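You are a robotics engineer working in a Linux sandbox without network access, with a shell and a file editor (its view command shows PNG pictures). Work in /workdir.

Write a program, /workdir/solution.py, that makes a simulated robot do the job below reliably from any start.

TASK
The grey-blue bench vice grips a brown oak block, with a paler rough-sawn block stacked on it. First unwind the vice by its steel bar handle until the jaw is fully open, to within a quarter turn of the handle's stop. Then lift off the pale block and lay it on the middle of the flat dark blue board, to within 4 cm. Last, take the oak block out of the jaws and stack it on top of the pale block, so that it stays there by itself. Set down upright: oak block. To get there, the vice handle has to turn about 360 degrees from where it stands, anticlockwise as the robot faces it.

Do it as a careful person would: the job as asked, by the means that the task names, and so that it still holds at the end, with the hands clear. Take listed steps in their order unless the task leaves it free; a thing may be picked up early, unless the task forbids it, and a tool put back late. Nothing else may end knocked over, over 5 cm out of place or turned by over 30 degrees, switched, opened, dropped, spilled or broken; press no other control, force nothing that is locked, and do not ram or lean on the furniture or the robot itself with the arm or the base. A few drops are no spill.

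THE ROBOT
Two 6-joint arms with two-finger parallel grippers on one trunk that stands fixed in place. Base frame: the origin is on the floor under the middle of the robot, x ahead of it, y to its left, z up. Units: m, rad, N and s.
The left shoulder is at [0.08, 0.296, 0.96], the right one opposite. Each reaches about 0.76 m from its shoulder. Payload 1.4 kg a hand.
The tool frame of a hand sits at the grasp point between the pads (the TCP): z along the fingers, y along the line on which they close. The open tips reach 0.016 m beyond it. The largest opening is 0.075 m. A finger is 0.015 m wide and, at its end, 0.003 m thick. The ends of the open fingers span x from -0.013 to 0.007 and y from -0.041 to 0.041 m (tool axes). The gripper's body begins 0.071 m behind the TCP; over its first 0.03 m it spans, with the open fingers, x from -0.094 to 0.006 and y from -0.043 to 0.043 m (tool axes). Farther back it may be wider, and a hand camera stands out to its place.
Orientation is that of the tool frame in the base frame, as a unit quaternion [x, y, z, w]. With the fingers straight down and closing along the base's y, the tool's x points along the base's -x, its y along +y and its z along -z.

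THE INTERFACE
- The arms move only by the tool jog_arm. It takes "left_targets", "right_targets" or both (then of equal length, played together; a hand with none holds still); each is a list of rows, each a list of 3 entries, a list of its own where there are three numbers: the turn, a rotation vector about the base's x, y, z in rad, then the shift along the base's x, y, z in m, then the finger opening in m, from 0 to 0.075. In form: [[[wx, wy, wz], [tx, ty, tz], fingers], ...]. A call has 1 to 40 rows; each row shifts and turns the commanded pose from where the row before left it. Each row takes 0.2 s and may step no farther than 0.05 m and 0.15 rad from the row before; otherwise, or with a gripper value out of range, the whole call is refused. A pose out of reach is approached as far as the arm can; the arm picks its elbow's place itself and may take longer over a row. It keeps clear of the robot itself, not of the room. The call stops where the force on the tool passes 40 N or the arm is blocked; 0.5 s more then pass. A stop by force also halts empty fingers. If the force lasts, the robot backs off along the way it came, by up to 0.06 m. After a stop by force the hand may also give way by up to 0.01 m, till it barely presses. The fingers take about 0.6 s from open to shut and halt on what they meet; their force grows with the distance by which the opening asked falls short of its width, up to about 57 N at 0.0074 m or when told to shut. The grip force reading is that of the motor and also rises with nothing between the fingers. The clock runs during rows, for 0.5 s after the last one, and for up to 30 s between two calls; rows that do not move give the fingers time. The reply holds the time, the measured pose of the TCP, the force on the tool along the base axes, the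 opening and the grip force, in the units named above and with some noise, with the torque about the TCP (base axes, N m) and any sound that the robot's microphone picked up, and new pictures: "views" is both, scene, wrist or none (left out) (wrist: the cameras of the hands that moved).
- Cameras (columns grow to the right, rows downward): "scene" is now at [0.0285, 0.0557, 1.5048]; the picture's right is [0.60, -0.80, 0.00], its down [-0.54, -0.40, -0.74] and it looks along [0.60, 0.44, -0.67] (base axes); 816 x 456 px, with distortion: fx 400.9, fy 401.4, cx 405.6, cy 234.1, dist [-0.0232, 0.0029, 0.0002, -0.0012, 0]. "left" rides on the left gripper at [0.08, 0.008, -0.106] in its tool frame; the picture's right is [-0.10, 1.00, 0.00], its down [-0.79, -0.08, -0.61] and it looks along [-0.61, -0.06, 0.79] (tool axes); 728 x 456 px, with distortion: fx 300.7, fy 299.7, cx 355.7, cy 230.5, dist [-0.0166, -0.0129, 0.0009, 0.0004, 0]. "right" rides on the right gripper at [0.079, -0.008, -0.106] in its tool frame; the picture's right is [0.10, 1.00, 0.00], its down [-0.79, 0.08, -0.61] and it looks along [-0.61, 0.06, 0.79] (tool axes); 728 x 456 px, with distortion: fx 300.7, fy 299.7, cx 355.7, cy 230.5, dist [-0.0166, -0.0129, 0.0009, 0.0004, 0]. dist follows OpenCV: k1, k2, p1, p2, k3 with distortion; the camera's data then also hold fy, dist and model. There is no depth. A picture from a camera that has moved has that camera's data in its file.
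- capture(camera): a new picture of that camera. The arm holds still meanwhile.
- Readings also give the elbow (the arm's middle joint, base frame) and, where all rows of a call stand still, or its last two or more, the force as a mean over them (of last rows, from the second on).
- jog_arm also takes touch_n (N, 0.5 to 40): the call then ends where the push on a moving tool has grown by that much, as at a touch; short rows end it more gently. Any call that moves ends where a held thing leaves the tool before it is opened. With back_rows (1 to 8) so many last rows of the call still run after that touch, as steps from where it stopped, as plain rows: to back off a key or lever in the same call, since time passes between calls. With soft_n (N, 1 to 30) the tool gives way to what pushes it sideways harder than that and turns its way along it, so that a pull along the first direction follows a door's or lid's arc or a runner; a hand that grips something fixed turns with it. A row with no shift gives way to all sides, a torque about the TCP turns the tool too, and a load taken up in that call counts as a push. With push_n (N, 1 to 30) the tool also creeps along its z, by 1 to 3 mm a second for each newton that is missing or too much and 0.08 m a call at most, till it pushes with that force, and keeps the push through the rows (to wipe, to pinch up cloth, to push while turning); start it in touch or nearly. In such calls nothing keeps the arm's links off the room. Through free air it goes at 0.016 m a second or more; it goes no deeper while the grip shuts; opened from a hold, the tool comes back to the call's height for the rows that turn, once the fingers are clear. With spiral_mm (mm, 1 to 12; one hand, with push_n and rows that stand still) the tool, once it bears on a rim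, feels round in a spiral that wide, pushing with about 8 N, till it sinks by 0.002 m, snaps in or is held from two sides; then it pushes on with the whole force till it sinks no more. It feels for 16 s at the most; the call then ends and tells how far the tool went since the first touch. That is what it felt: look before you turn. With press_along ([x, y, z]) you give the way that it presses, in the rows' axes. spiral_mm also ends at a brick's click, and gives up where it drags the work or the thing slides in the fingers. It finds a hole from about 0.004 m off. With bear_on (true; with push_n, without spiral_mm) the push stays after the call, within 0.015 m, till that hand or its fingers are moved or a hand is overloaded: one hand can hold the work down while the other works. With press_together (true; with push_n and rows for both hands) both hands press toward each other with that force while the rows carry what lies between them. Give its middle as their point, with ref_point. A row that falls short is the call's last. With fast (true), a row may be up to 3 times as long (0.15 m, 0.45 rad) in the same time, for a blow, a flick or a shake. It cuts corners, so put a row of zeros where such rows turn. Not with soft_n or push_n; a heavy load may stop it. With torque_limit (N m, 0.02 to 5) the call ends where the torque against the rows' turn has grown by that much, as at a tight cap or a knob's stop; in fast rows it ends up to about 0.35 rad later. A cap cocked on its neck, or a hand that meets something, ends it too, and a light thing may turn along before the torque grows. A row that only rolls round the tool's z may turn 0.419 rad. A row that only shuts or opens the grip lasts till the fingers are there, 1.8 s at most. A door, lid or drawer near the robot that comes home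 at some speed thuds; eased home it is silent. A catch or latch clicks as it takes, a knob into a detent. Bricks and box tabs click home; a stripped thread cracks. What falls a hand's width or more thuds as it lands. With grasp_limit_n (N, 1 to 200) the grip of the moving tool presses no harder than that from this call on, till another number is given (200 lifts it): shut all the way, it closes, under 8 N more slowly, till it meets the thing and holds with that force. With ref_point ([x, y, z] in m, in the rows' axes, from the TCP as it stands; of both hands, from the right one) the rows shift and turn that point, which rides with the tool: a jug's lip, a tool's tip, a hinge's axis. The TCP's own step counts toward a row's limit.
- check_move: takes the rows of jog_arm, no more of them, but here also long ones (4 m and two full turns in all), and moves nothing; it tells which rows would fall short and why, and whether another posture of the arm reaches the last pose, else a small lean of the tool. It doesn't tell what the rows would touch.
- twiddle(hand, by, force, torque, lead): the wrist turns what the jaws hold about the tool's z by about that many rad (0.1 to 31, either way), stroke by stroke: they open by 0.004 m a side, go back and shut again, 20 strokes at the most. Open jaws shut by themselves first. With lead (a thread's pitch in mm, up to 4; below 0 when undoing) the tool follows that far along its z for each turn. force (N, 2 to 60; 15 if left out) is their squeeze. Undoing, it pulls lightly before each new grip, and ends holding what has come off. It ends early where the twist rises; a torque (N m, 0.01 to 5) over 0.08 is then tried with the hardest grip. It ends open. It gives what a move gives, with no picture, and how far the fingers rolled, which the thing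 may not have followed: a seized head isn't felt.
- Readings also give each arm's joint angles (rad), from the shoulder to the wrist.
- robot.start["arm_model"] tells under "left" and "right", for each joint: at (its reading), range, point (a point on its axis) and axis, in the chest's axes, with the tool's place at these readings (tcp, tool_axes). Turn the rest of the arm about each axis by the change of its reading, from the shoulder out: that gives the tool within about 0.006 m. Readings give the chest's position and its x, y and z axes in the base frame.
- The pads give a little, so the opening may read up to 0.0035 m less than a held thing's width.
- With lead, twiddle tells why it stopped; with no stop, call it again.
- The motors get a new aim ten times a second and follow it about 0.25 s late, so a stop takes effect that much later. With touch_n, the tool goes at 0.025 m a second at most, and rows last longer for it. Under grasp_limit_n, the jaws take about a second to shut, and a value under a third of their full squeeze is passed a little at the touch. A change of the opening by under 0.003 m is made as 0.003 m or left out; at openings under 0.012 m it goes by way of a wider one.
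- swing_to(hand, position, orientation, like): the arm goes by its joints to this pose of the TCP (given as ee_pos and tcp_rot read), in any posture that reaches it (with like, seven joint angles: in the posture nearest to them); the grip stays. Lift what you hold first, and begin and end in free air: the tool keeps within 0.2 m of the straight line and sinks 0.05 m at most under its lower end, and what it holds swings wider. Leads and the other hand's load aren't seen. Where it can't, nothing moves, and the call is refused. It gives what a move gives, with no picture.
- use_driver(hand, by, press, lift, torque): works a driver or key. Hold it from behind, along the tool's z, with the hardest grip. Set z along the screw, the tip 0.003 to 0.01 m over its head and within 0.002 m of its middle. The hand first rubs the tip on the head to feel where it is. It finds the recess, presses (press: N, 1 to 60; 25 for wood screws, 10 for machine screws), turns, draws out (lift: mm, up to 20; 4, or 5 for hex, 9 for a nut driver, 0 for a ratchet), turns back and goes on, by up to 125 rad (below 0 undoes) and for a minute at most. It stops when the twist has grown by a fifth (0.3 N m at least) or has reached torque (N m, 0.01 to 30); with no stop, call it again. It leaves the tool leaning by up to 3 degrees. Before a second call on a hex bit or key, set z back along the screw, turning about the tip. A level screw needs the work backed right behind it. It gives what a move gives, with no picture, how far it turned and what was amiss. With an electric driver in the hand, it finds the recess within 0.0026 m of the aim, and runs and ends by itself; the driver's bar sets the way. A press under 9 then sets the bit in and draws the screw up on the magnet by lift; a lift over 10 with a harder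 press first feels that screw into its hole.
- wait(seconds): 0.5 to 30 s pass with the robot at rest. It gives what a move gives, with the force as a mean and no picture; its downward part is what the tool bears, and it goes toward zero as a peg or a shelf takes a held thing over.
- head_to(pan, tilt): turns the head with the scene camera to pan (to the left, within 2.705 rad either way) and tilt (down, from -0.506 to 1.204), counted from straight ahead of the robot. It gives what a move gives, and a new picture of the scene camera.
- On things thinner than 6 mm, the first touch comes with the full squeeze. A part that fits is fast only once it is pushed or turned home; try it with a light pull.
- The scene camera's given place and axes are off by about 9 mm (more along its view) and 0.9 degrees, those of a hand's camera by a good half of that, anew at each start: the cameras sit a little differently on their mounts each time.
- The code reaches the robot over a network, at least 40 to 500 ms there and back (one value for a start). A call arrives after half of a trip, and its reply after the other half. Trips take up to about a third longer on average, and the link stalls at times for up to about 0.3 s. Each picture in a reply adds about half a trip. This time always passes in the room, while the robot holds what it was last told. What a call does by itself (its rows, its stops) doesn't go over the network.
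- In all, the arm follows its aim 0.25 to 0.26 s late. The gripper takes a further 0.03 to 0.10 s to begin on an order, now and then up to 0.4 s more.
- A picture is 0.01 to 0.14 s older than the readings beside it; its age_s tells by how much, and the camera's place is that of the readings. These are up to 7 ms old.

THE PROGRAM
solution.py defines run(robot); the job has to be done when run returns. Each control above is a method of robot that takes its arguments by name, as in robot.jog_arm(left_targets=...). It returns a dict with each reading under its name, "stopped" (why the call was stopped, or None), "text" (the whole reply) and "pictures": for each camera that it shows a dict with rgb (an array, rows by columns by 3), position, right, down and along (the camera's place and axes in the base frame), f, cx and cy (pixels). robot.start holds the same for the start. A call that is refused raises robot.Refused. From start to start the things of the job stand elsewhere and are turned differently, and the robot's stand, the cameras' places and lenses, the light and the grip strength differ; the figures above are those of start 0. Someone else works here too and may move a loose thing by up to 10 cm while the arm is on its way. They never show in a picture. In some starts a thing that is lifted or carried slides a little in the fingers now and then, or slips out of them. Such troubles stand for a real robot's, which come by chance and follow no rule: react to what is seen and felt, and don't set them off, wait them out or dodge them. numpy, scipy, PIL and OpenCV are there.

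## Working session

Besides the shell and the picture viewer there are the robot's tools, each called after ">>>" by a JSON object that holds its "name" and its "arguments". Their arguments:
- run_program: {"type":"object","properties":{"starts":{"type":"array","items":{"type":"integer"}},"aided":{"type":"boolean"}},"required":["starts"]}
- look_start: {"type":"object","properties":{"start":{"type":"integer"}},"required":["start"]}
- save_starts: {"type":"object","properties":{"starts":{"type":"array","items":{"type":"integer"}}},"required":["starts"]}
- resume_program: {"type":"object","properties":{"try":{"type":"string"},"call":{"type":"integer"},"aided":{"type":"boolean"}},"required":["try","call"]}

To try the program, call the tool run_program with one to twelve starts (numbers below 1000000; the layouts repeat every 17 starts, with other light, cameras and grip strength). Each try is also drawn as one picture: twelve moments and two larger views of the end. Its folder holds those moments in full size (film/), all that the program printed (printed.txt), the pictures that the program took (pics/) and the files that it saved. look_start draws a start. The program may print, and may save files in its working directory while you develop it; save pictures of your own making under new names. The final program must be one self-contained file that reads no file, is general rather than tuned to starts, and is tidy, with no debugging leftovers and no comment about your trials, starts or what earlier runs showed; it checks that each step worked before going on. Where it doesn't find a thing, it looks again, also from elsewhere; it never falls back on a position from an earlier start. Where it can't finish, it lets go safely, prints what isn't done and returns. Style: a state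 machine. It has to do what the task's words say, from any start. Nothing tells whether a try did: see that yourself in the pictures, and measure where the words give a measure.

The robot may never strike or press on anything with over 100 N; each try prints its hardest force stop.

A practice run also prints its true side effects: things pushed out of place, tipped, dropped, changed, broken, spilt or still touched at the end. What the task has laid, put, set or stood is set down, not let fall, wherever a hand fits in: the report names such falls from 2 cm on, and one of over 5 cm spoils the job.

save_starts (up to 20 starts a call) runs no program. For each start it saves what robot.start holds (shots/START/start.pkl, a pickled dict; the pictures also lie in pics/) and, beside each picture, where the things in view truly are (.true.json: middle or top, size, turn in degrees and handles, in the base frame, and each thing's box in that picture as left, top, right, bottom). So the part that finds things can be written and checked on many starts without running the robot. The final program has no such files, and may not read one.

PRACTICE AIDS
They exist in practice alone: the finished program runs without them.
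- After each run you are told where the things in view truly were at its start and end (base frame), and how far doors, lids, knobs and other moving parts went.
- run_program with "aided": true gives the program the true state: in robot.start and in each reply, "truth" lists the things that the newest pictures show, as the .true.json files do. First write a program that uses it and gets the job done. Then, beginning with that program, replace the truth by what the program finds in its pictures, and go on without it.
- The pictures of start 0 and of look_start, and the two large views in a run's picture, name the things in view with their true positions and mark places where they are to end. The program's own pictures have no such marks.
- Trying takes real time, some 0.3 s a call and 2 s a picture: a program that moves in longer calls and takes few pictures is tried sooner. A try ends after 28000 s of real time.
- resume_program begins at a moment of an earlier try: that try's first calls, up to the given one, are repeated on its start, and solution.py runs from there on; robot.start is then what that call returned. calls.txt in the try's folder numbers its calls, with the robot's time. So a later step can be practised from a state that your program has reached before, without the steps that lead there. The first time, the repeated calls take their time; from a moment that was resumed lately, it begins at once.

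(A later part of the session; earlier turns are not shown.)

View /tmp/z.png

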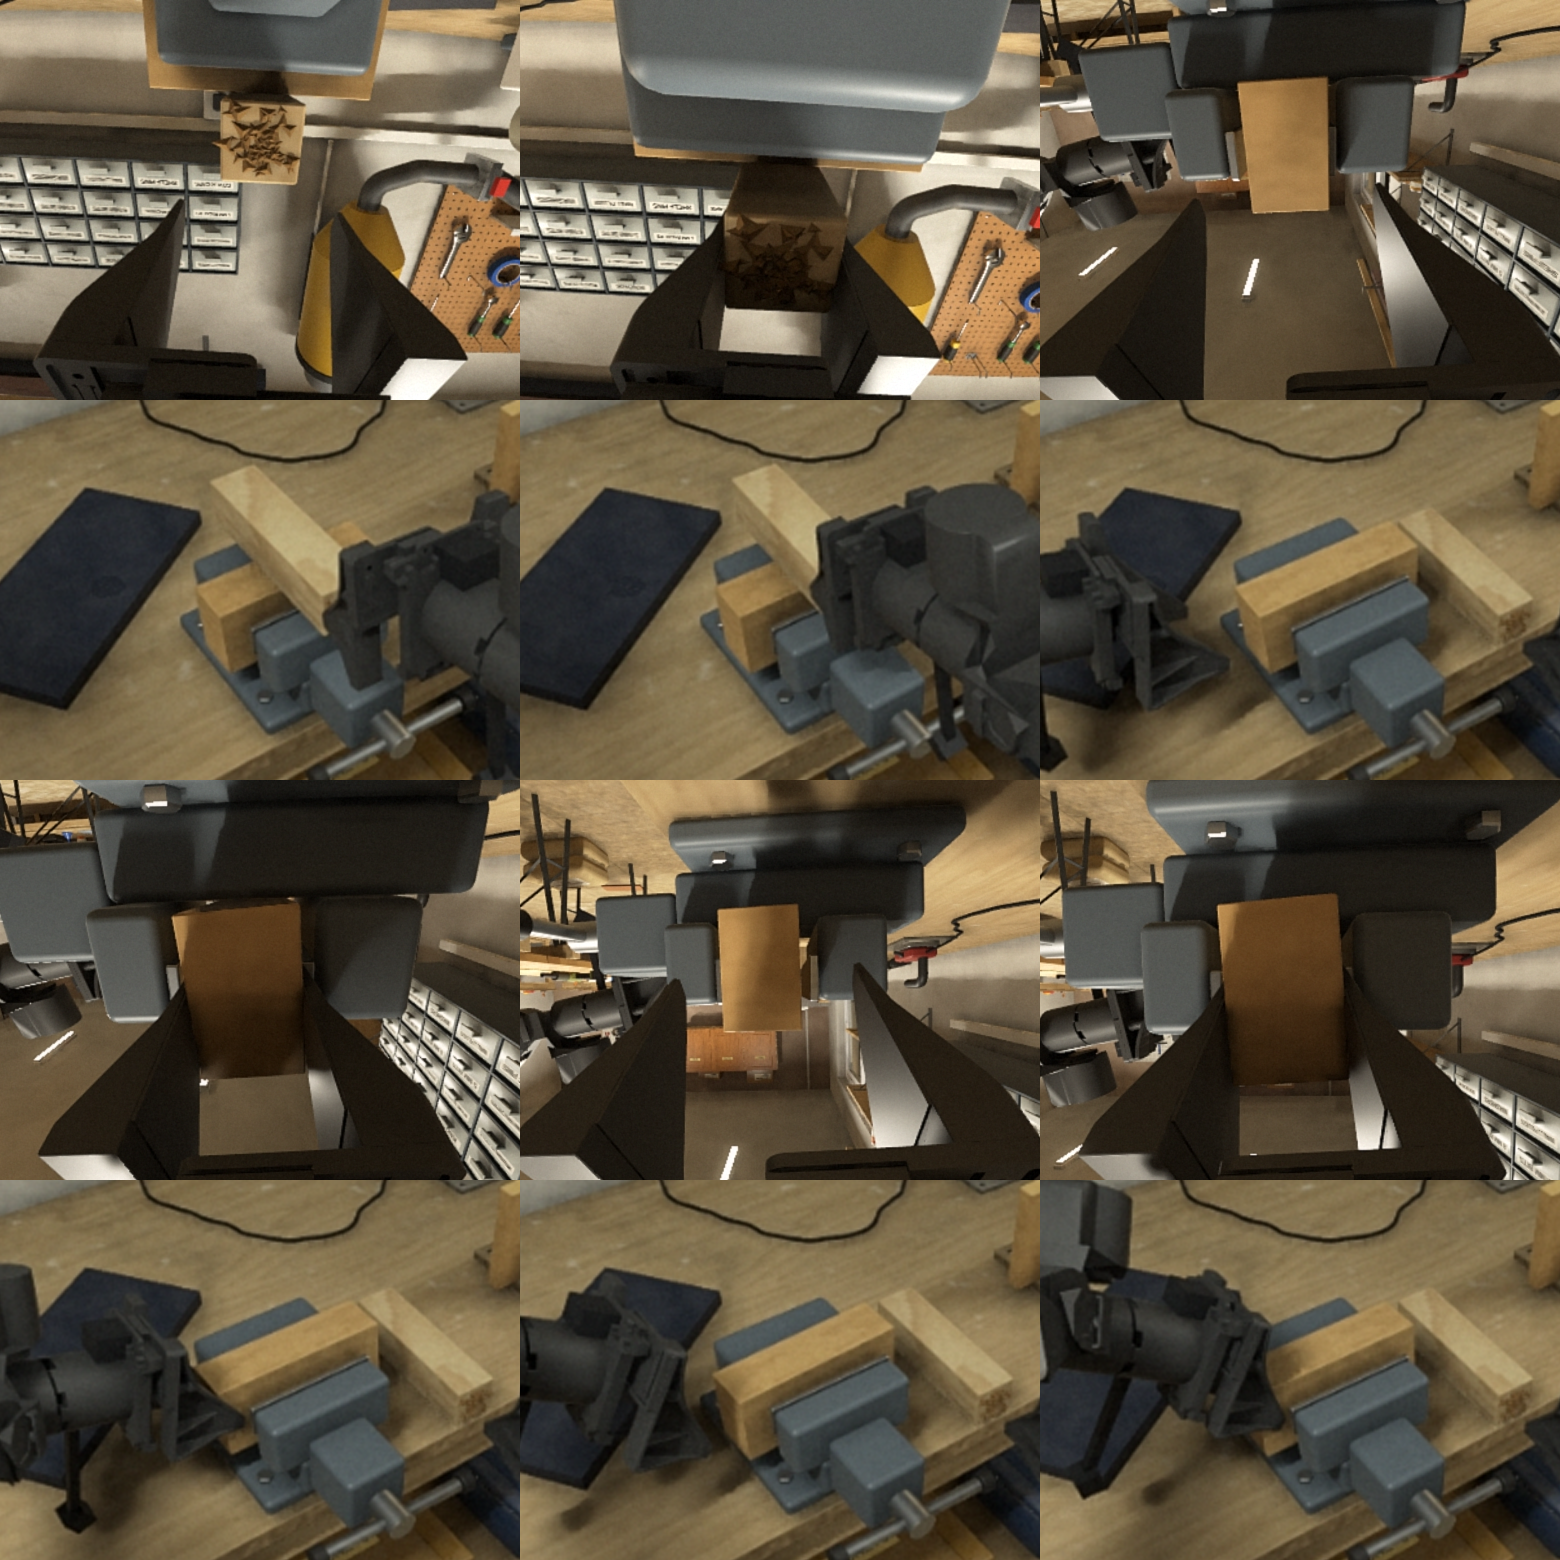

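```bash
cd /workdir; ls; ls src dev runs; cat src/1_geom.py
```

```text
dev
pics
runs
shots
solution.py
src
start0
dev:
__pycache__
build.sh
dims.py
kin.py
lay.py
lib.py
sol.py
viz.py

runs:
002_start0
003_start0
004_start0

src:
1_geom.py
2_shapes.py
3_vision.py
"""Unwind a bench vice, lay the pale block on the dark board and stack the oak block on it."""
from dataclasses import dataclass, replace
from itertools import product

import cv2
import numpy as np
from scipy.spatial import ConvexHull
from scipy.spatial.transform import Rotation

rad = np.radians
UP = np.array([0.0, 0.0, 1.0])


# ---------------------------------------------------------------- poses (4 x 4 matrices, also in stacks)

def unit(v):
    return v / np.maximum(np.linalg.norm(v, axis=-1, keepdims=True), 1e-12)


def pose(position=(0.0, 0.0, 0.0), rotation=np.eye(3)):
    position = np.asarray(position, float)
    out = np.zeros(np.broadcast_shapes(position.shape[:-1], rotation.shape[:-2]) + (4, 4))
    out[..., :3, :3], out[..., :3, 3], out[..., 3, 3] = rotation, position, 1.0
    return out


def place_of(T):
    return T[..., :3, 3]


def turn_of(T):
    return T[..., :3, :3]


def inverse(T):
    back = np.swapaxes(turn_of(T), -1, -2)
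    return pose(-(back @ place_of(T)[..., None])[..., 0], back)


def apply(T, points):
    """Points (n, 3) carried by one pose or by each of a stack of poses."""
    return np.asarray(points, float) @ np.swapaxes(turn_of(T), -1, -2) + place_of(T)[..., None, :]


def shifted(T, step):
    return pose(place_of(T) + step, turn_of(T))


def about(axis, angle):
    """Rotation matrices about x (0), y (1) or z (2)."""
    angle = np.asarray(angle, float)
    i, j = (axis + 1) % 3, (axis + 2) % 3
    out = np.zeros(angle.shape + (3, 3))
    out[..., axis, axis] = 1.0
    out[..., i, i] = out[..., j, j] = np.cos(angle)
    out[..., j, i], out[..., i, j] = np.sin(angle), -np.sin(angle)
    return out


def spin(vector):
    return Rotation.from_rotvec(vector).as_matrix()


def spin_between(first, second):
    """Rotation vector that takes the orientation of the first pose to that of the second."""
    return Rotation.from_matrix(turn_of(second) @ np.swapaxes(turn_of(first), -1, -2)).as_rotvec()


def heading(T):
    return np.arctan2(T[..., 1, 0], T[..., 0, 0])


def flat(position, yaw):
    return pose(position, about(2, yaw))


def pointing(yaw, pitch, roll=0.0):
    """Tool orientation with the fingers toward yaw, pitched down; at roll 0 they close level."""
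    return about(2, yaw) @ about(1, np.pi / 2 + np.asarray(pitch)) @ about(2, roll)


def twist(steps, pivot):
    """Motions that turn by steps[3:] about the pivot and shift by steps[:3]."""
    turns = spin(steps[..., 3:])
    return pose(steps[..., :3] + pivot - turns @ pivot, turns)


def line(start, end, step=0.02, turn=0.1):
    """Evenly spaced poses from just after start to end."""
    shift, vector = place_of(end) - place_of(start), spin_between(start, end)
    count = max(1, int(np.ceil(max(np.linalg.norm(shift) / step, np.linalg.norm(vector) / turn))))
    share = np.arange(1, count + 1)[:, None] / count
    return pose(place_of(start) + share * shift, spin(share * vector) @ turn_of(start))


def polyline(poses, step=0.02, turn=0.1):
    return np.concatenate([line(a, b, step, turn) for a, b in zip(poses, poses[1:])])


# ---------------------------------------------------------------- the arms

ARM_BASE = {"left": np.array([0.06, 0.3, 0.96]), "right": np.array([0.06, -0.3, 0.96])}
SHOULDER_OUT, UPPER_ARM, WRIST_LINK = 0.02, 0.264, 0.074
FOREARM = np.array([-0.06, 0.0, 0.245])
WRIST_TO_TCP = np.array([0.044, 0.0, 0.1663])
JOINT_LOW = np.array([-2.58, -1.535, 0.035, -1.535, -1.535, -2.059])
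JOINT_HIGH = np.array([2.58, 2.059, 3.054, 1.535, 1.535, 2.059])
OPEN = 0.075


def forward(side, q):
    """Tool pose, and the frames of upper arm, forearm and wrist link, at joint angles q."""
    swivel = about(2, q[..., 0])
    upper = pose(ARM_BASE[side] + SHOULDER_OUT * swivel[..., 0], swivel @ about(1, q[..., 1]))
    fore = upper @ pose((0, 0, UPPER_ARM), about(1, q[..., 2]))
    link = fore @ pose(FOREARM, about(1, q[..., 3]))
    wrist = link @ pose((0, 0, WRIST_LINK), about(0, q[..., 4]) @ about(2, q[..., 5]))
    return wrist @ pose(WRIST_TO_TCP), (upper, fore, link)


def backward(side, T):
    """Joint angles for tool poses, and how far (m) they are inside the arm's reach and joint ranges."""
    wrist = place_of(T) - turn_of(T) @ WRIST_TO_TCP - ARM_BASE[side]
    swivel = np.arctan2(wrist[..., 1], wrist[..., 0])
    m = about(2, -swivel) @ turn_of(T)
    pitch = np.arctan2(m[..., 0, 2], m[..., 2, 2])
    out = np.hypot(wrist[..., 0], wrist[..., 1]) - SHOULDER_OUT - WRIST_LINK * np.sin(pitch)
    up = wrist[..., 2] - WRIST_LINK * np.cos(pitch)
    span, fore = np.hypot(out, up), np.linalg.norm(FOREARM)
    bend = np.arccos(np.clip((span ** 2 - UPPER_ARM ** 2 - fore ** 2) / (2 * UPPER_ARM * fore), -1, 1))
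    shoulder = np.arctan2(out, up) - np.arctan2(fore * np.sin(bend), UPPER_ARM + fore * np.cos(bend))
    elbow = bend - np.arctan2(FOREARM[0], FOREARM[2])
    q = np.stack([swivel, shoulder, elbow, (pitch - shoulder - elbow + np.pi) % (2 * np.pi) - np.pi,
                  np.arcsin(np.clip(-m[..., 1, 2], -1, 1)), np.arctan2(m[..., 1, 0], m[..., 1, 1])], -1)
    room = np.minimum(q - JOINT_LOW, JOINT_HIGH - q).min(-1)
    return q, np.minimum(UPPER_ARM + fore - span, 0.15 * room)
```

```bash
cd /workdir; cat src/2_shapes.py; cat src/3_vision.py; cat dev/build.sh
```

```text
# ---------------------------------------------------------------- shapes of the things and of the robot

@dataclass(frozen=True)
class Solid:
    """A box, or with rod set a cylinder along its x axis."""
    frame: np.ndarray
    half: np.ndarray
    colour: str = ""
    bevel: float = 0.0
    rod: bool = False

    def moved(self, T):
        return replace(self, frame=T @ self.frame)

    def planes(self, grow=0.0):
        normals = np.concatenate([turn_of(self.frame).T, -turn_of(self.frame).T])
        return np.c_[normals, -normals @ place_of(self.frame) - np.tile(self.half, 2) - grow]

    def distance(self, points):
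        beyond = np.abs((points - place_of(self.frame)) @ turn_of(self.frame)) - self.half
        return np.linalg.norm(np.maximum(beyond, 0), axis=-1) + np.minimum(beyond.max(-1), 0)


def box(x, y, z, colour="", bevel=0.0):
    limits = np.array([x, y, z], float)
    return Solid(pose(limits.mean(1)), np.ptp(limits, axis=1) / 2, colour, bevel)


def rod(frame, start, end, radius, colour):
    return Solid(frame @ pose(((start + end) / 2, 0, 0)), np.array([abs(end - start) / 2, radius, radius]), colour,
                 rod=True)


def moved(solids, T):
    return [solid.moved(T) for solid in solids]


# The loose things, each about its own middle with its length along x.
PALE = Solid(pose(), np.array([0.09, 0.0225, 0.0225]), "pale")
OAK = Solid(pose(), np.array([0.08, 0.0225, 0.035]), "oak")
BOARD = Solid(pose(), np.array([0.15, 0.075, 0.0095]), "navy")

# The vice's frame lies on the bench under the gripped block, with x along the screw, away from the handle.
SCREW_HEIGHT, BAR_OUT, HUB_WIDTH, LEAD = 0.055, 0.148, 0.026, 0.009
OAK_SEAT = flat((0.0, 0.0, 0.095), np.pi / 2)
PALE_SEAT = pose((0.0, 0.0, 0.1525))
BENCH = box((-0.085, 0.6), (-1.2, 1.2), (-0.04, 0.0), "wood")


def handle_frame(turned):
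    """The hub's middle, x along the screw and y along the bar, after unwinding by this angle."""
    return pose((-BAR_OUT - LEAD * turned / (2 * np.pi), 0, SCREW_HEIGHT), about(0, -turned))


def vice_body(turned):
    out = LEAD * turned / (2 * np.pi)
    return [box((-0.07, 0.1), (-0.07, 0.07), (0.0, 0.015), "blue", 0.004),
            box((0.0225, 0.07), (-0.06, 0.06), (0.015, 0.1), "blue", 0.005),
            box((-0.06 - out, -0.0225 - out), (-0.06, 0.06), (0.05, 0.1), "blue", 0.005),
            box((-0.125 - out, -0.065 - out), (-0.03, 0.03), (0.025, 0.085), "blue", 0.005)]


def vice_handle(turned):
    hub = handle_frame(turned)
    bar = hub @ flat((0, 0, 0), np.pi / 2)
    return [rod(hub, -0.012, 0.022, HUB_WIDTH / 2, "steel"), rod(bar, -0.07, 0.07, 0.006, "steel"),
            rod(bar, -0.084, -0.07, 0.009, "black"), rod(bar, 0.07, 0.084, 0.009, "black")]


def finger_corners(width, sign):
    outline = [(0.007, 0.016, 0.003), (-0.008, 0.016, 0.003), (0.007, -0.066, 0.03), (-0.075, -0.066, 0.03)]
    return np.array([(x, sign * (width / 2 + y), z) for x, z, thick in outline for y in (0.0, thick)])


def hand_balls(width):
    """Spheres (x, y, z, radius) in the tool frame that fill the fingers, the gripper's body and its camera."""
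    finger = [(0.005, 0.002, 0.014), (-0.006, 0.002, 0.014), (0.005, 0.002, -0.004), (0.005, 0.008, -0.004),
              (-0.022, 0.004, -0.006), (0.005, 0.002, -0.025), (0.005, 0.015, -0.025), (-0.04, 0.006, -0.026),
              (0.005, 0.002, -0.045), (0.005, 0.022, -0.045), (0.005, 0.002, -0.064), (0.005, 0.029, -0.064),
              (-0.06, 0.015, -0.045), (-0.045, 0.029, -0.064), (-0.092, 0.002, -0.06), (-0.092, 0.025, -0.064)]
    balls = [(x, sign * (width / 2 + y), z, 0.002) for x, y, z in finger for sign in (1, -1)]
    balls += [(x, y, -0.076, 0.011) for x in (-0.004, -0.025, -0.045, -0.083) for y in (-0.033, -0.011, 0.011, 0.033)]
    balls += [(-0.044, 0, z, 0.032) for z in (-0.11, -0.14, -0.17)]
    balls += [(x, 0, -0.117, 0.006) for x in (0.0, 0.02, 0.04, 0.06)] + [(0.088, 0, -0.118, 0.019)]
    return np.array(balls)


# Spheres and boxes of the upper arm, the forearm and the wrist link, each in its own frame.
LINK_BALLS = (np.array([(0, 0, z, 0.045) for z in (0.09, 0.17, 0.264)]),
              np.array([(-0.06, 0, z, 0.04) for z in (0.04, 0.1, 0.16, 0.245)]),
              np.array([(0, 0, 0.03, 0.035), (-0.06, 0, 0.074, 0.04)]))
LINK_BOXES = (box((-0.04, 0.04), (-0.05, 0.05), (-0.06, 0.3)), box((-0.095, 0.035), (-0.05, 0.05), (-0.04, 0.09)),
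              box((-0.09, -0.03), (-0.035, 0.035), (0.09, 0.28)), box((-0.09, 0.03), (-0.04, 0.04), (-0.03, 0.11)))
GRIPPER_BOXES = (box((-0.094, 0.007), (-0.045, 0.045), (-0.09, -0.066)),
                 box((-0.076, -0.012), (-0.032, 0.032), (-0.2, -0.09)),
                 box((0.072, 0.104), (-0.022, 0.022), (-0.134, -0.102)))


def finger_planes(tool, width, grow):
    hulls = [ConvexHull(apply(tool, finger_corners(width, sign))).equations for sign in (1, -1)]
    return [hull - (0, 0, 0, grow) for hull in hulls]


def arm_solids(side, tool):
    upper, fore, link = forward(side, backward(side, tool)[0])[1]
    links = [solid.moved(frame) for solid, frame in zip(LINK_BOXES, (upper, fore, fore, link))]
    return links + moved(GRIPPER_BOXES, tool)


# ---------------------------------------------------------------- seeing: models of the things are fitted to pictures

def ramp(value, zero, one):
    return np.clip((value - zero) / (one - zero), 0.0, 1.0)


COLOURS = ("blue", "navy", "oak", "pale", "wood", "steel", "black", "not navy")


class View:
    """A picture, its camera and the parts of the robot (convex, as planes) that hide things in it."""

    def __init__(self, picture, screens=()):
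        axes = np.column_stack([picture["right"], picture["down"], picture["along"]])
        self.frame = pose(picture["position"], Rotation.from_matrix(axes).as_matrix())
        self.focal = np.array([picture["f"], picture.get("fy", picture["f"])])
        self.centre = np.array([picture["cx"], picture["cy"]])
        self.dist = np.asarray(picture.get("dist", np.zeros(5)), float)
        self.screens = list(screens)
        self.rgb = picture["rgb"]
        self.size = np.array(self.rgb.shape[1::-1])
        log = np.log(self.rgb.astype(np.float32) + 8.0)
        light, blue = log.mean(2), cv2.GaussianBlur(log[..., 2] - log[..., 0], (0, 0), 0.8)
        wood = (blue < np.median(blue)) & (light > np.median(light))
        self.image = np.dstack([light - np.median(light[wood]), blue - np.median(blue[wood])])
        self.layers = {}

    @property
    def eye(self):
        return place_of(self.frame)

    def pixels(self, points):
        local = (points - self.eye) @ turn_of(self.frame)
        depth = np.maximum(local[..., 2], 1e-3)
        x, y = np.clip(local[..., 0] / depth, -1.7, 1.7), np.clip(local[..., 1] / depth, -1.3, 1.3)
        k1, k2, p1, p2, k3 = self.dist
        r = x * x + y * y
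        gain = 1 + r * (k1 + r * (k2 + r * k3))
        bent = [x * gain + 2 * p1 * x * y + p2 * (r + 2 * x * x), y * gain + p1 * (r + 2 * y * y) + 2 * p2 * x * y]
        return np.stack(bent, -1) * self.focal + self.centre

    def inside(self, points, border=4):
        at = self.pixels(points)
        ahead = (points - self.eye) @ self.frame[:3, 2] > 0.02
        return ahead & (at > border).all(-1) & (at < self.size - 1 - border).all(-1)

    def hidden(self, points, hulls):
        """Which points lie behind or within one of the convex hulls."""
        out = np.zeros(len(points), bool)
        for planes in hulls:
            start = planes[:, :3] @ self.eye + planes[:, 3]
            rate = (points - self.eye) @ planes[:, :3].T
            cross = -start / np.where(np.abs(rate) < 1e-9, 1e-9, rate)
            enter = np.where(rate < 0, cross, 0.0).max(1, initial=0.0)
            out |= enter < np.where(rate >= 0, cross, 1.0).min(1, initial=1.0)
        return out

    def layer(self, blur):
        """Slopes of lightness and blueness, and the likeness to each colour, at this blur."""
        if blur not in self.layers:
            soft = cv2.GaussianBlur(self.image, (0, 0), blur)
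            slopes = np.dstack([cv2.Sobel(soft, cv2.CV_32F, dx, 1 - dx) for dx in (1, 0)]) * (blur + 0.5) / 8
            light, blue = cv2.GaussianBlur(self.image, (0, 0), 1.0).transpose(2, 0, 1)
            wood = ramp(blue, 0.35, 0.2)
            navy = ramp(blue, 0.3, 0.55) * ramp(light, -0.3, -0.6)
            likeness = [ramp(blue, 0.25, 0.55), navy, wood * (0.5 + 0.5 * ramp(blue, 0.0, -0.15)),
                        wood * ramp(blue, -0.3, -0.1) * (0.6 + 0.4 * ramp(light, -0.1, 0.25)), wood,
                        ramp(blue, 0.1, 0.3), ramp(light, -0.4, -0.8) * ramp(blue, 0.1, 0.3), 1 - navy]
            colours = np.dstack([cv2.GaussianBlur(plane, (0, 0), 0.6 * blur) for plane in likeness])
            self.layers[blur] = slopes.reshape(-1, 4), colours.reshape(-1, len(COLOURS))
        return self.layers[blur]

    def index(self, points):
        at = np.clip(np.rint(self.pixels(points)), 0, self.size - 1).astype(int)
        return at[..., 1] * self.size[0] + at[..., 0]


def solid_edges(solid, eye):
    """The edges of a solid that can show from the eye, as pairs of ends in its own frame."""
    eye, half, edges = apply(inverse(solid.frame), [eye])[0], solid.half, []
    if solid.rod:
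        toward = np.arctan2(eye[2], eye[1])
        graze = np.arccos(min(1.0, half[1] / np.hypot(eye[1], eye[2])))
        rim = lambda x, angle: np.array([x, half[1] * np.cos(angle), half[1] * np.sin(angle)])
        edges += [(rim(-half[0], angle), rim(half[0], angle)) for angle in (toward - graze, toward + graze)]
        for x in (-half[0], half[0]):
            arc = np.linspace(-np.pi, np.pi, 11) if eye[0] / x > 1 else np.linspace(-graze, graze, 6)
            edges += [(rim(x, toward + a), rim(x, toward + b)) for a, b in zip(arc, arc[1:])]
        return edges
    axes = np.eye(3)
    for along, first, second in product(range(3), (1, -1), (1, -1)):
        normals = np.array([first * axes[(along + 1) % 3], second * axes[(along + 2) % 3]])
        middle = normals.sum(0) * (half - solid.bevel)
        sight = unit((eye - middle) * (1 - axes[along]))
        facing = normals @ sight > 0.0
        if facing.any():
            outward = unit(normals.sum(0) if facing.all() else np.cross(axes[along], sight))
            middle = middle + solid.bevel * outward * np.sign(outward @ normals.sum(0))
            reach = axes[along] * (half[along] - solid.bevel)
            edges.append((middle - reach, middle + reach))
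    return edges


def solid_faces(solid, eye):
    """Points on the faces of a solid that can show from the eye, in its own frame."""
    eye, half = apply(inverse(solid.frame), [eye])[0], solid.half
    if solid.rod:
        return np.linspace(-0.8, 0.8, 2 + int(half[0] / 0.008))[:, None] * half * (1, 0, 0)
    ticks = [np.linspace(-1, 1, 2 + min(8, int(size / 0.012))) * (size - 0.005) for size in half]
    points = [np.zeros((0, 3))]
    for axis, sign in product(range(3), (1, -1)):
        if sign * eye[axis] - half[axis] > 0.15 * np.linalg.norm(eye):
            points.append(np.array(list(product(*[[sign * half[k]] if k == axis else ticks[k] for k in range(3)]))))
    return np.concatenate(points)


class Template:
    """What some solids show in a view: points on their edges, and coloured points on their faces."""

    def __init__(self, view, solids, others=(), spacing=5.0):
        self.view = view
        points, ways, spots, colours, self.total = [], [], [], [], 0
        for solid in solids:
            hulls = [other.planes(-0.0015) for other in list(solids) + list(others) if other is not solid]
            for ends in solid_edges(solid, view.eye):
                start, end = apply(solid.frame, ends)
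                count = np.linalg.norm(end - start) * view.focal[0] / np.linalg.norm((start + end) / 2 - view.eye)
                count = int(np.clip(round(count / spacing), 1, 60))
                points.append(start + (np.arange(count)[:, None] + 0.5) / count * (end - start))
                ways.append(np.tile(unit(end - start), (count, 1)))
                self.total += count
                shown = view.inside(points[-1]) & ~view.hidden(points[-1], hulls + view.screens)
                points[-1], ways[-1] = points[-1][shown], ways[-1][shown]
            face = apply(solid.frame, solid_faces(solid, view.eye))
            spots.append(face[view.inside(face) & ~view.hidden(face, hulls + view.screens)])
            colours.append(np.full(len(spots[-1]), COLOURS.index(solid.colour)))
        points, ways = np.concatenate(points), np.concatenate(ways)
        along = view.pixels(points + 0.001 * ways) - view.pixels(points)
        full = 0.001 * view.focal[0] / np.linalg.norm(points - view.eye, axis=1)
        broadside = np.linalg.norm(along, axis=1) > 0.25 * full
        self.points, self.along = points[broadside], unit(along[broadside])
        self.across = self.along[:, ::-1] * (1, -1)
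        self.spots, self.colours = np.concatenate(spots), np.concatenate(colours)

    def score(self, motions, blur, most=160):
        """How well the picture agrees (0 to 1) with the solids after each of these motions."""
        slopes, likeness = self.view.layer(blur)
        some = slice(None, None, 1 + len(self.points) // most)
        slope = slopes[self.view.index(apply(motions, self.points[some]))]
        size = lambda way: np.linalg.norm(slope[..., :2] * way[some, :1] + slope[..., 2:] * way[some, 1:], axis=-1)
        edge = np.maximum(size(self.across) - 0.7 * size(self.along), 0.0)
        few = slice(None, None, 1 + 2 * len(self.spots) // most)
        colour = likeness[self.view.index(apply(motions, self.spots[few])), self.colours[few]]
        return 0.65 * (edge / (edge + 0.05)).mean(-1) + 0.35 * colour.mean(-1)

    def offsets(self, reach):
        """For each edge point, how far across (px) the picture's edge lies, and how distinct that is."""
        steps = np.arange(-reach - 1, reach + 1.01, 0.5)
        grid = (self.view.pixels(self.points)[:, None, None] + steps[:, None, None] * self.across[:, None, None]
                + np.linspace(-3, 3, 5)[:, None] * self.along[:, None, None]).astype(np.float32)
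        grid = grid.reshape(len(self.points), -1, 2)
        strip = cv2.remap(self.view.image, grid, None, cv2.INTER_LINEAR, borderMode=cv2.BORDER_REPLICATE)
        profile = strip.reshape(len(self.points), len(steps), 5, 2).mean(2)
        jump, steps = np.linalg.norm(profile[:, 3:] - profile[:, :-3], axis=-1), (steps[3:] + steps[:-3]) / 2
        peaks = (jump[:, 1:-1] >= jump[:, :-2]) & (jump[:, 1:-1] > jump[:, 2:])
        merit = peaks * jump[:, 1:-1] / (jump[:, 1:-1] + 0.15) * np.exp(-(steps[1:-1] / reach) ** 2)
        rows, best = np.arange(len(jump)), merit.argmax(1) + 1
        before, top, after = jump[rows, best - 1], jump[rows, best], jump[rows, best + 1]
        offset = steps[best] + 0.25 * (before - after) / np.minimum(before - 2 * top + after, -1e-6)
        return np.clip(offset, -reach, reach), peaks.any(1) * ramp(top, 0.025, 0.12)


@dataclass
class Fit:
    """The motion that brings a model onto a picture, the share of its edges found there and their number."""
    motion: np.ndarray
    found: float = 0.0
    edges: int = 0
    score: float = 0.0


def roughly_align(template, pivot, spread, blurs):
    """The best motion within the given spread (6 x 6, shift then turn), by an evolving crowd of guesses."""
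    random = np.random.default_rng(0)
    crowd = 1.2 * random.normal(size=(1200, 6))
    crowd[0] = 0.0
    for blur, rounds in zip(blurs, (6, 5, 5)):
        for _ in range(rounds):
            merit = template.score(twist(crowd @ spread.T, pivot), blur) - 0.003 * (crowd ** 2).sum(1)
            elite = crowd[np.argsort(-merit)[:40]]
            parent, first, second = elite[random.integers(len(elite), size=(3, 300))]
            noise = 0.03 * blur * random.normal(size=parent.shape) * random.random((len(parent), 1))
            crowd = np.concatenate([elite, parent + 0.7 * (first - second) * random.random((len(parent), 1)) + noise])
    return crowd[0]


def fit(view, solids, pivot, spread, others=(), blurs=(4, 2, 1)):
    """Fit solids to a view as one rigid body that may shift, and turn about the pivot, by about spread."""
    spread = np.diag(spread) if np.ndim(spread) == 1 else spread
    template = Template(view, solids, others)
    if len(template.points) < 12 or len(template.spots) < 2:
        return Fit(pose())
    state = roughly_align(template, pivot, spread, blurs) if blurs else np.zeros(6)
    for reach in (4.0, 3.0, 2.5, 2.0, 2.0):
        motion = twist(spread @ state, pivot)
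        template = Template(view, moved(solids, motion), others)
        if len(template.points) < 12 or len(template.spots) < 2:
            return Fit(pose())
        offset, weight = template.offsets(reach)
        nudged = twist((state + 0.01 * np.eye(6)) @ spread.T, pivot) @ inverse(motion)
        change = view.pixels(apply(nudged, template.points)) - view.pixels(template.points)
        slope, step = (change * template.across).sum(-1).T / 0.01, np.zeros(6)
        for _ in range(6):
            trust = 0.5 * weight / (1 + ((offset - slope @ step) / (0.3 * reach)) ** 2) ** 2
            step = np.linalg.solve(slope.T * trust @ slope + np.eye(6), slope.T * trust @ offset - state)
        state = state + step
    found = float(np.mean(weight * (np.abs(offset - slope @ step) < 1.2)))
    return Fit(twist(spread @ state, pivot), found, len(offset), float(template.score(pose(), 1, 1000)))

#!/bin/bash
cd /workdir/src; cat $(ls [0-9]_*.py) > /workdir/dev/sol.py
```

```bash
cd /workdir; cat dev/lib.py dev/viz.py dev/lay.py; cat solution.py
```

```text
from kin import *
import pickle
np.set_printoptions(precision=4,suppress=True,linewidth=200)
class Bot:
    def __init__(s,robot):
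        s.r=robot; s.last=robot.start; s.cmd={}; s.w={}; s.log=[]
        for h in BASE: s.sync(h); s.w[h]=s.last[h+'_width']
    def pose(s,h): return np.array(s.last[h+'_ee_pos']),Rot.from_quat(s.last[h+'_tcp_rot']).as_matrix()
    def sync(s,h): s.cmd[h]=s.pose(h)
    def upd(s,rep,tag=''):
        s.last={**s.last,**rep}; s.log.append((tag,rep)); return rep
    def follow(s,h,poses,w=None,tag='',**kw):
        if w is not None: s.w[h]=w
        rows=[]; p,R=s.cmd[h]
        for p2,R2 in poses:
            rows.append([Rot.from_matrix(R2@R.T).as_rotvec().tolist(),(p2-p).tolist(),float(min(.075,s.w[h]))]); p,R=p2,R2
        for k in range(0,len(rows),40):
            rep=s.upd(s.r.jog_arm(**{h+'_targets':rows[k:k+40]},**kw),tag)
            short='out of reach' in rep['text']
            if rep['stopped'] or short: break
        s.cmd[h]=(p,R)
        pm,Rm=s.pose(h)
        print(f"{tag:10s} t={s.last['time_s']:.1f} {h} p={pm} err={(pm-p)*1000} rerr={np.degrees(Rot.from_matrix(Rm@R.T).as_rotvec()).round(1)} F={s.last[h+'_ft_force']} M={s.last[h+'_moment']} w={s.last[h+'_width']} g={s.last[h+'_grasp_force']} stop={rep['stopped']}")
        ex=[l for l in rep['text'].split('\n') if not l.startswith(('left_','right_','chest','head','time_s','left joints','right joints'))]
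        if ex: print('      ',ex)
        if rep['stopped'] or short: s.sync(h)
        return rep
    def line(s,h,p2,R2=None,step=.03,turn=.12,rest=0,**kw):
        p,R=s.cmd[h]; p2=np.array(p2,float); R2=R if R2 is None else R2
        v=Rot.from_matrix(R2@R.T).as_rotvec()
        n=int(max(1,np.ceil(np.linalg.norm(p2-p)/step),np.ceil(np.linalg.norm(v)/turn)))
        ps=[(p+(p2-p)*k/n,Rot.from_rotvec(v*k/n).as_matrix()@R) for k in range(1,n+1)]
        return s.follow(h,ps+[ps[-1]]*rest,**kw)
    def joint(s,h,p2,R2,rest=0,**kw):
        q0,_=ik(h,*s.cmd[h]); q1,m=ik(h,np.array(p2,float),R2)
        print('   target',ok(h,np.array(p2,float),R2))
        n=2
        while True:
            ps=[fk(h,q0+(q1-q0)*k/n)[:2] for k in range(n+1)]
            if all(np.linalg.norm(a[0]-b[0])<.04 and Rot.from_matrix(a[1]@b[1].T).magnitude()<.13 for a,b in zip(ps,ps[1:])): break
            n+=1
        return s.follow(h,ps[1:]+[ps[-1]]*rest,**kw)
    def grip(s,h,w,n=1,**kw): return s.follow(h,[s.cmd[h]]*n,w=w,**kw)
    def look(s,p,tag='look'):
        d=np.array(p)-s.last['pictures']['scene']['position'] if 'scene' in s.last.get('pictures',{}) else np.array(p)-[.03,0,1.5]
        return s.upd(s.r.head_to(pan=float(np.arctan2(d[1],d[0])),tilt=float(min(1.2,np.arctan2(-d[2],np.hypot(d[0],d[1]))))),tag)
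    def cap(s,c,tag='cap'): return s.upd(s.r.capture(camera=c),tag)
    def save(s,name='log.pkl'): pickle.dump(s.log,open(name,'wb'))
def thing(rep,name):
    t=rep['truth']
    if isinstance(t,dict): t=t.get('things',t)
    for x in t:
        if x['name']==name: return x
def settle(b,h,p,R,tol=.002,n=3,tag='settle',**kw):
    for k in range(n):
        pm,Rm=b.pose(h); e=np.array(p)-pm
        if np.abs(e).max()<tol: break
        b.line(h,b.cmd[h][0]+e,tag=tag,**kw)
def show(b,*names):
    r=b.cap('scene')
    for n in names:
        t=thing(r,n); print('      ',n,t and {k:t[k] for k in('centre','yaw','tilt','foot_top_z') if k in t})
import numpy as np, cv2, pickle, json
from kin import *
def proj(c,P):
    P=np.asarray(P,float); d=P-c['position']
    z=d@c['along']; x=d@c['right']/z; y=d@c['down']/z
    k1,k2,p1,p2,k3=c['dist']; r=x*x+y*y; g=1+r*(k1+r*(k2+r*k3))
    return np.stack([c['f']*(x*g+2*p1*x*y+p2*(r+2*x*x))+c['cx'],c['fy']*(y*g+p1*(r+2*y*y)+2*p2*x*y)+c['cy']],-1)
def boxedges(lo,hi):
    E=[]
    for a in range(3):
        b,c=(a+1)%3,(a+2)%3
        for i in(lo[b],hi[b]):
            for j in(lo[c],hi[c]):
                p=np.zeros(3);q=np.zeros(3);p[a]=lo[a];q[a]=hi[a];p[b]=q[b]=i;p[c]=q[c]=j;E.append((p,q))
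    return E
class Canvas:
    def __init__(s,c,roi=None,k=3):
        s.c=c; im=c['rgb']; 
        if roi is None: roi=(0,0,im.shape[1],im.shape[0])
        s.roi=roi; s.k=k
        M=np.array([[k,0,-k*roi[0]+(k-1)/2],[0,k,-k*roi[1]+(k-1)/2]],float)
        s.M=M; s.im=cv2.warpAffine(im,M,(int((roi[2]-roi[0])*k),int((roi[3]-roi[1])*k)),flags=cv2.INTER_CUBIC)
    def px(s,u): return np.asarray(u)@s.M[:,:2].T+s.M[:,2]
    def edges(s,E,p=np.zeros(3),R=np.eye(3),col=(0,255,0)):
        for a,b in E:
            t=np.linspace(0,1,8)[:,None]; P=(np.array(a)*(1-t)+np.array(b)*t)@R.T+p
            if ((P-s.c['position'])@s.c['along']).min()<.02: continue
            cv2.polylines(s.im,[(s.px(proj(s.c,P))*16).astype(np.int32)],False,col,1,cv2.LINE_AA,4)
    def dots(s,U,col=(255,0,0),r=1):
        for u in s.px(U): cv2.circle(s.im,tuple((u*16).astype(int)),r*16,col,-1,cv2.LINE_AA,4)
def sheet(ims,cols,path='/tmp/z.png'):
    h=max(i.shape[0] for i in ims); w=max(i.shape[1] for i in ims); rows=-(-len(ims)//cols)
    W=np.zeros((h*rows,w*cols,3),np.uint8)
    for j,i in enumerate(ims): W[(j//cols)*h:(j//cols)*h+i.shape[0],(j%cols)*w:(j%cols)*w+i.shape[1]]=i
    cv2.imwrite(path,W[:,:,::-1])
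import json,numpy as np
LAY=[]
for i in range(17):
    t={x['name']:x for x in json.load(open(f'/workdir/shots/{i}/pics/000_scene.true.json'))['things']}
    LAY.append(dict(i=i,oak=np.array(t['oak block']['centre']),pale=np.array(t['rough sawn block']['centre']),hub=np.array(t['vice handle']['centre']),yaw=np.radians(t['oak block']['yaw']-90),board=np.array(t['door blank offcut']['centre']),byaw=np.radians(t['door blank offcut']['yaw'])))
import sys,os
sys.path.insert(0,'/workdir/dev')
from lib import *
def run(robot):
    b=Bot(robot)
    D=np.radians
    yaw=D(45); u=np.array([np.cos(yaw),np.sin(yaw),0]); v=np.array([-u[1],u[0],0]); Z=np.array([0,0,1.]); O=np.array([.56,.178,.9])
    h='right'; b.line(h,b.cmd[h][0]-.03*u+.05*Z,tag='away')
    R=tool(yaw,D(10)); g=O-.062*u+.157*Z
    b.joint(h,g-.07*u+.03*Z,R,tag='pre',views='both')
    b.line(h,g,R,step=.015,tag='in'); settle(b,h,g,R)
    b.grip(h,0,tag='shut',views='both')
    b.line(h,g+.03*Z,step=.01,tag='lift'); show(b,'rough sawn block')
    b.upd(robot.wait(seconds=8)); show(b,'rough sawn block')
    s=O-.04*u-.17*v+.027*Z
    b.line(h,s+.16*Z,step=.03,tag='carry'); show(b,'rough sawn block')
    b.line(h,s+.025*Z,step=.02,tag='down'); show(b,'rough sawn block')
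    for k in range(6):
        b.line(h,s+(.015-.006*k)*Z,step=.003,tag='down',rest=2)
    show(b,'rough sawn block')
    b.grip(h,.075,tag='open'); show(b,'rough sawn block')
    b.line(h,s-.1*u+.04*Z,tag='out')
    h='left'
    for pitch,dz in((15,.1),(35,.1)):
        R=tool(yaw-np.pi/2,D(pitch)); g=O+.08*v+dz*Z
        b.joint(h,g+.06*v+.1*Z,R,tag='pre0')
        b.line(h,g+.05*v+.01*Z,R,tag='pre',views='both')
        b.line(h,g+.01*v,R,step=.015,tag='in'); settle(b,h,g+.01*v,R)
        for k in range(5): b.line(h,b.cmd[h][0]-.004*v,step=.002,tag='touch',rest=2)
        b.line(h,b.cmd[h][0]+.006*v,step=.003,tag='back')
        b.grip(h,0,tag='shut',views='both'); show(b,'oak block')
        c=b.cmd[h][0].copy()
        b.line(h,c+.03*Z,step=.01,tag='lift'); show(b,'oak block')
        b.upd(robot.wait(seconds=8)); show(b,'oak block')
        b.line(h,c+.08*Z,step=.02,tag='lift'); show(b,'oak block')
        b.line(h,c+.08*Z+.03*v,step=.04,tag='shake');b.line(h,c+.08*Z,step=.04,tag='shake'); show(b,'oak block')
        b.line(h,c-.004*Z,step=.01,tag='down'); show(b,'oak block')
        b.grip(h,.075,tag='open'); show(b,'oak block')
        b.line(h,g+.06*v+.03*Z,tag='out')
    b.save()
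```

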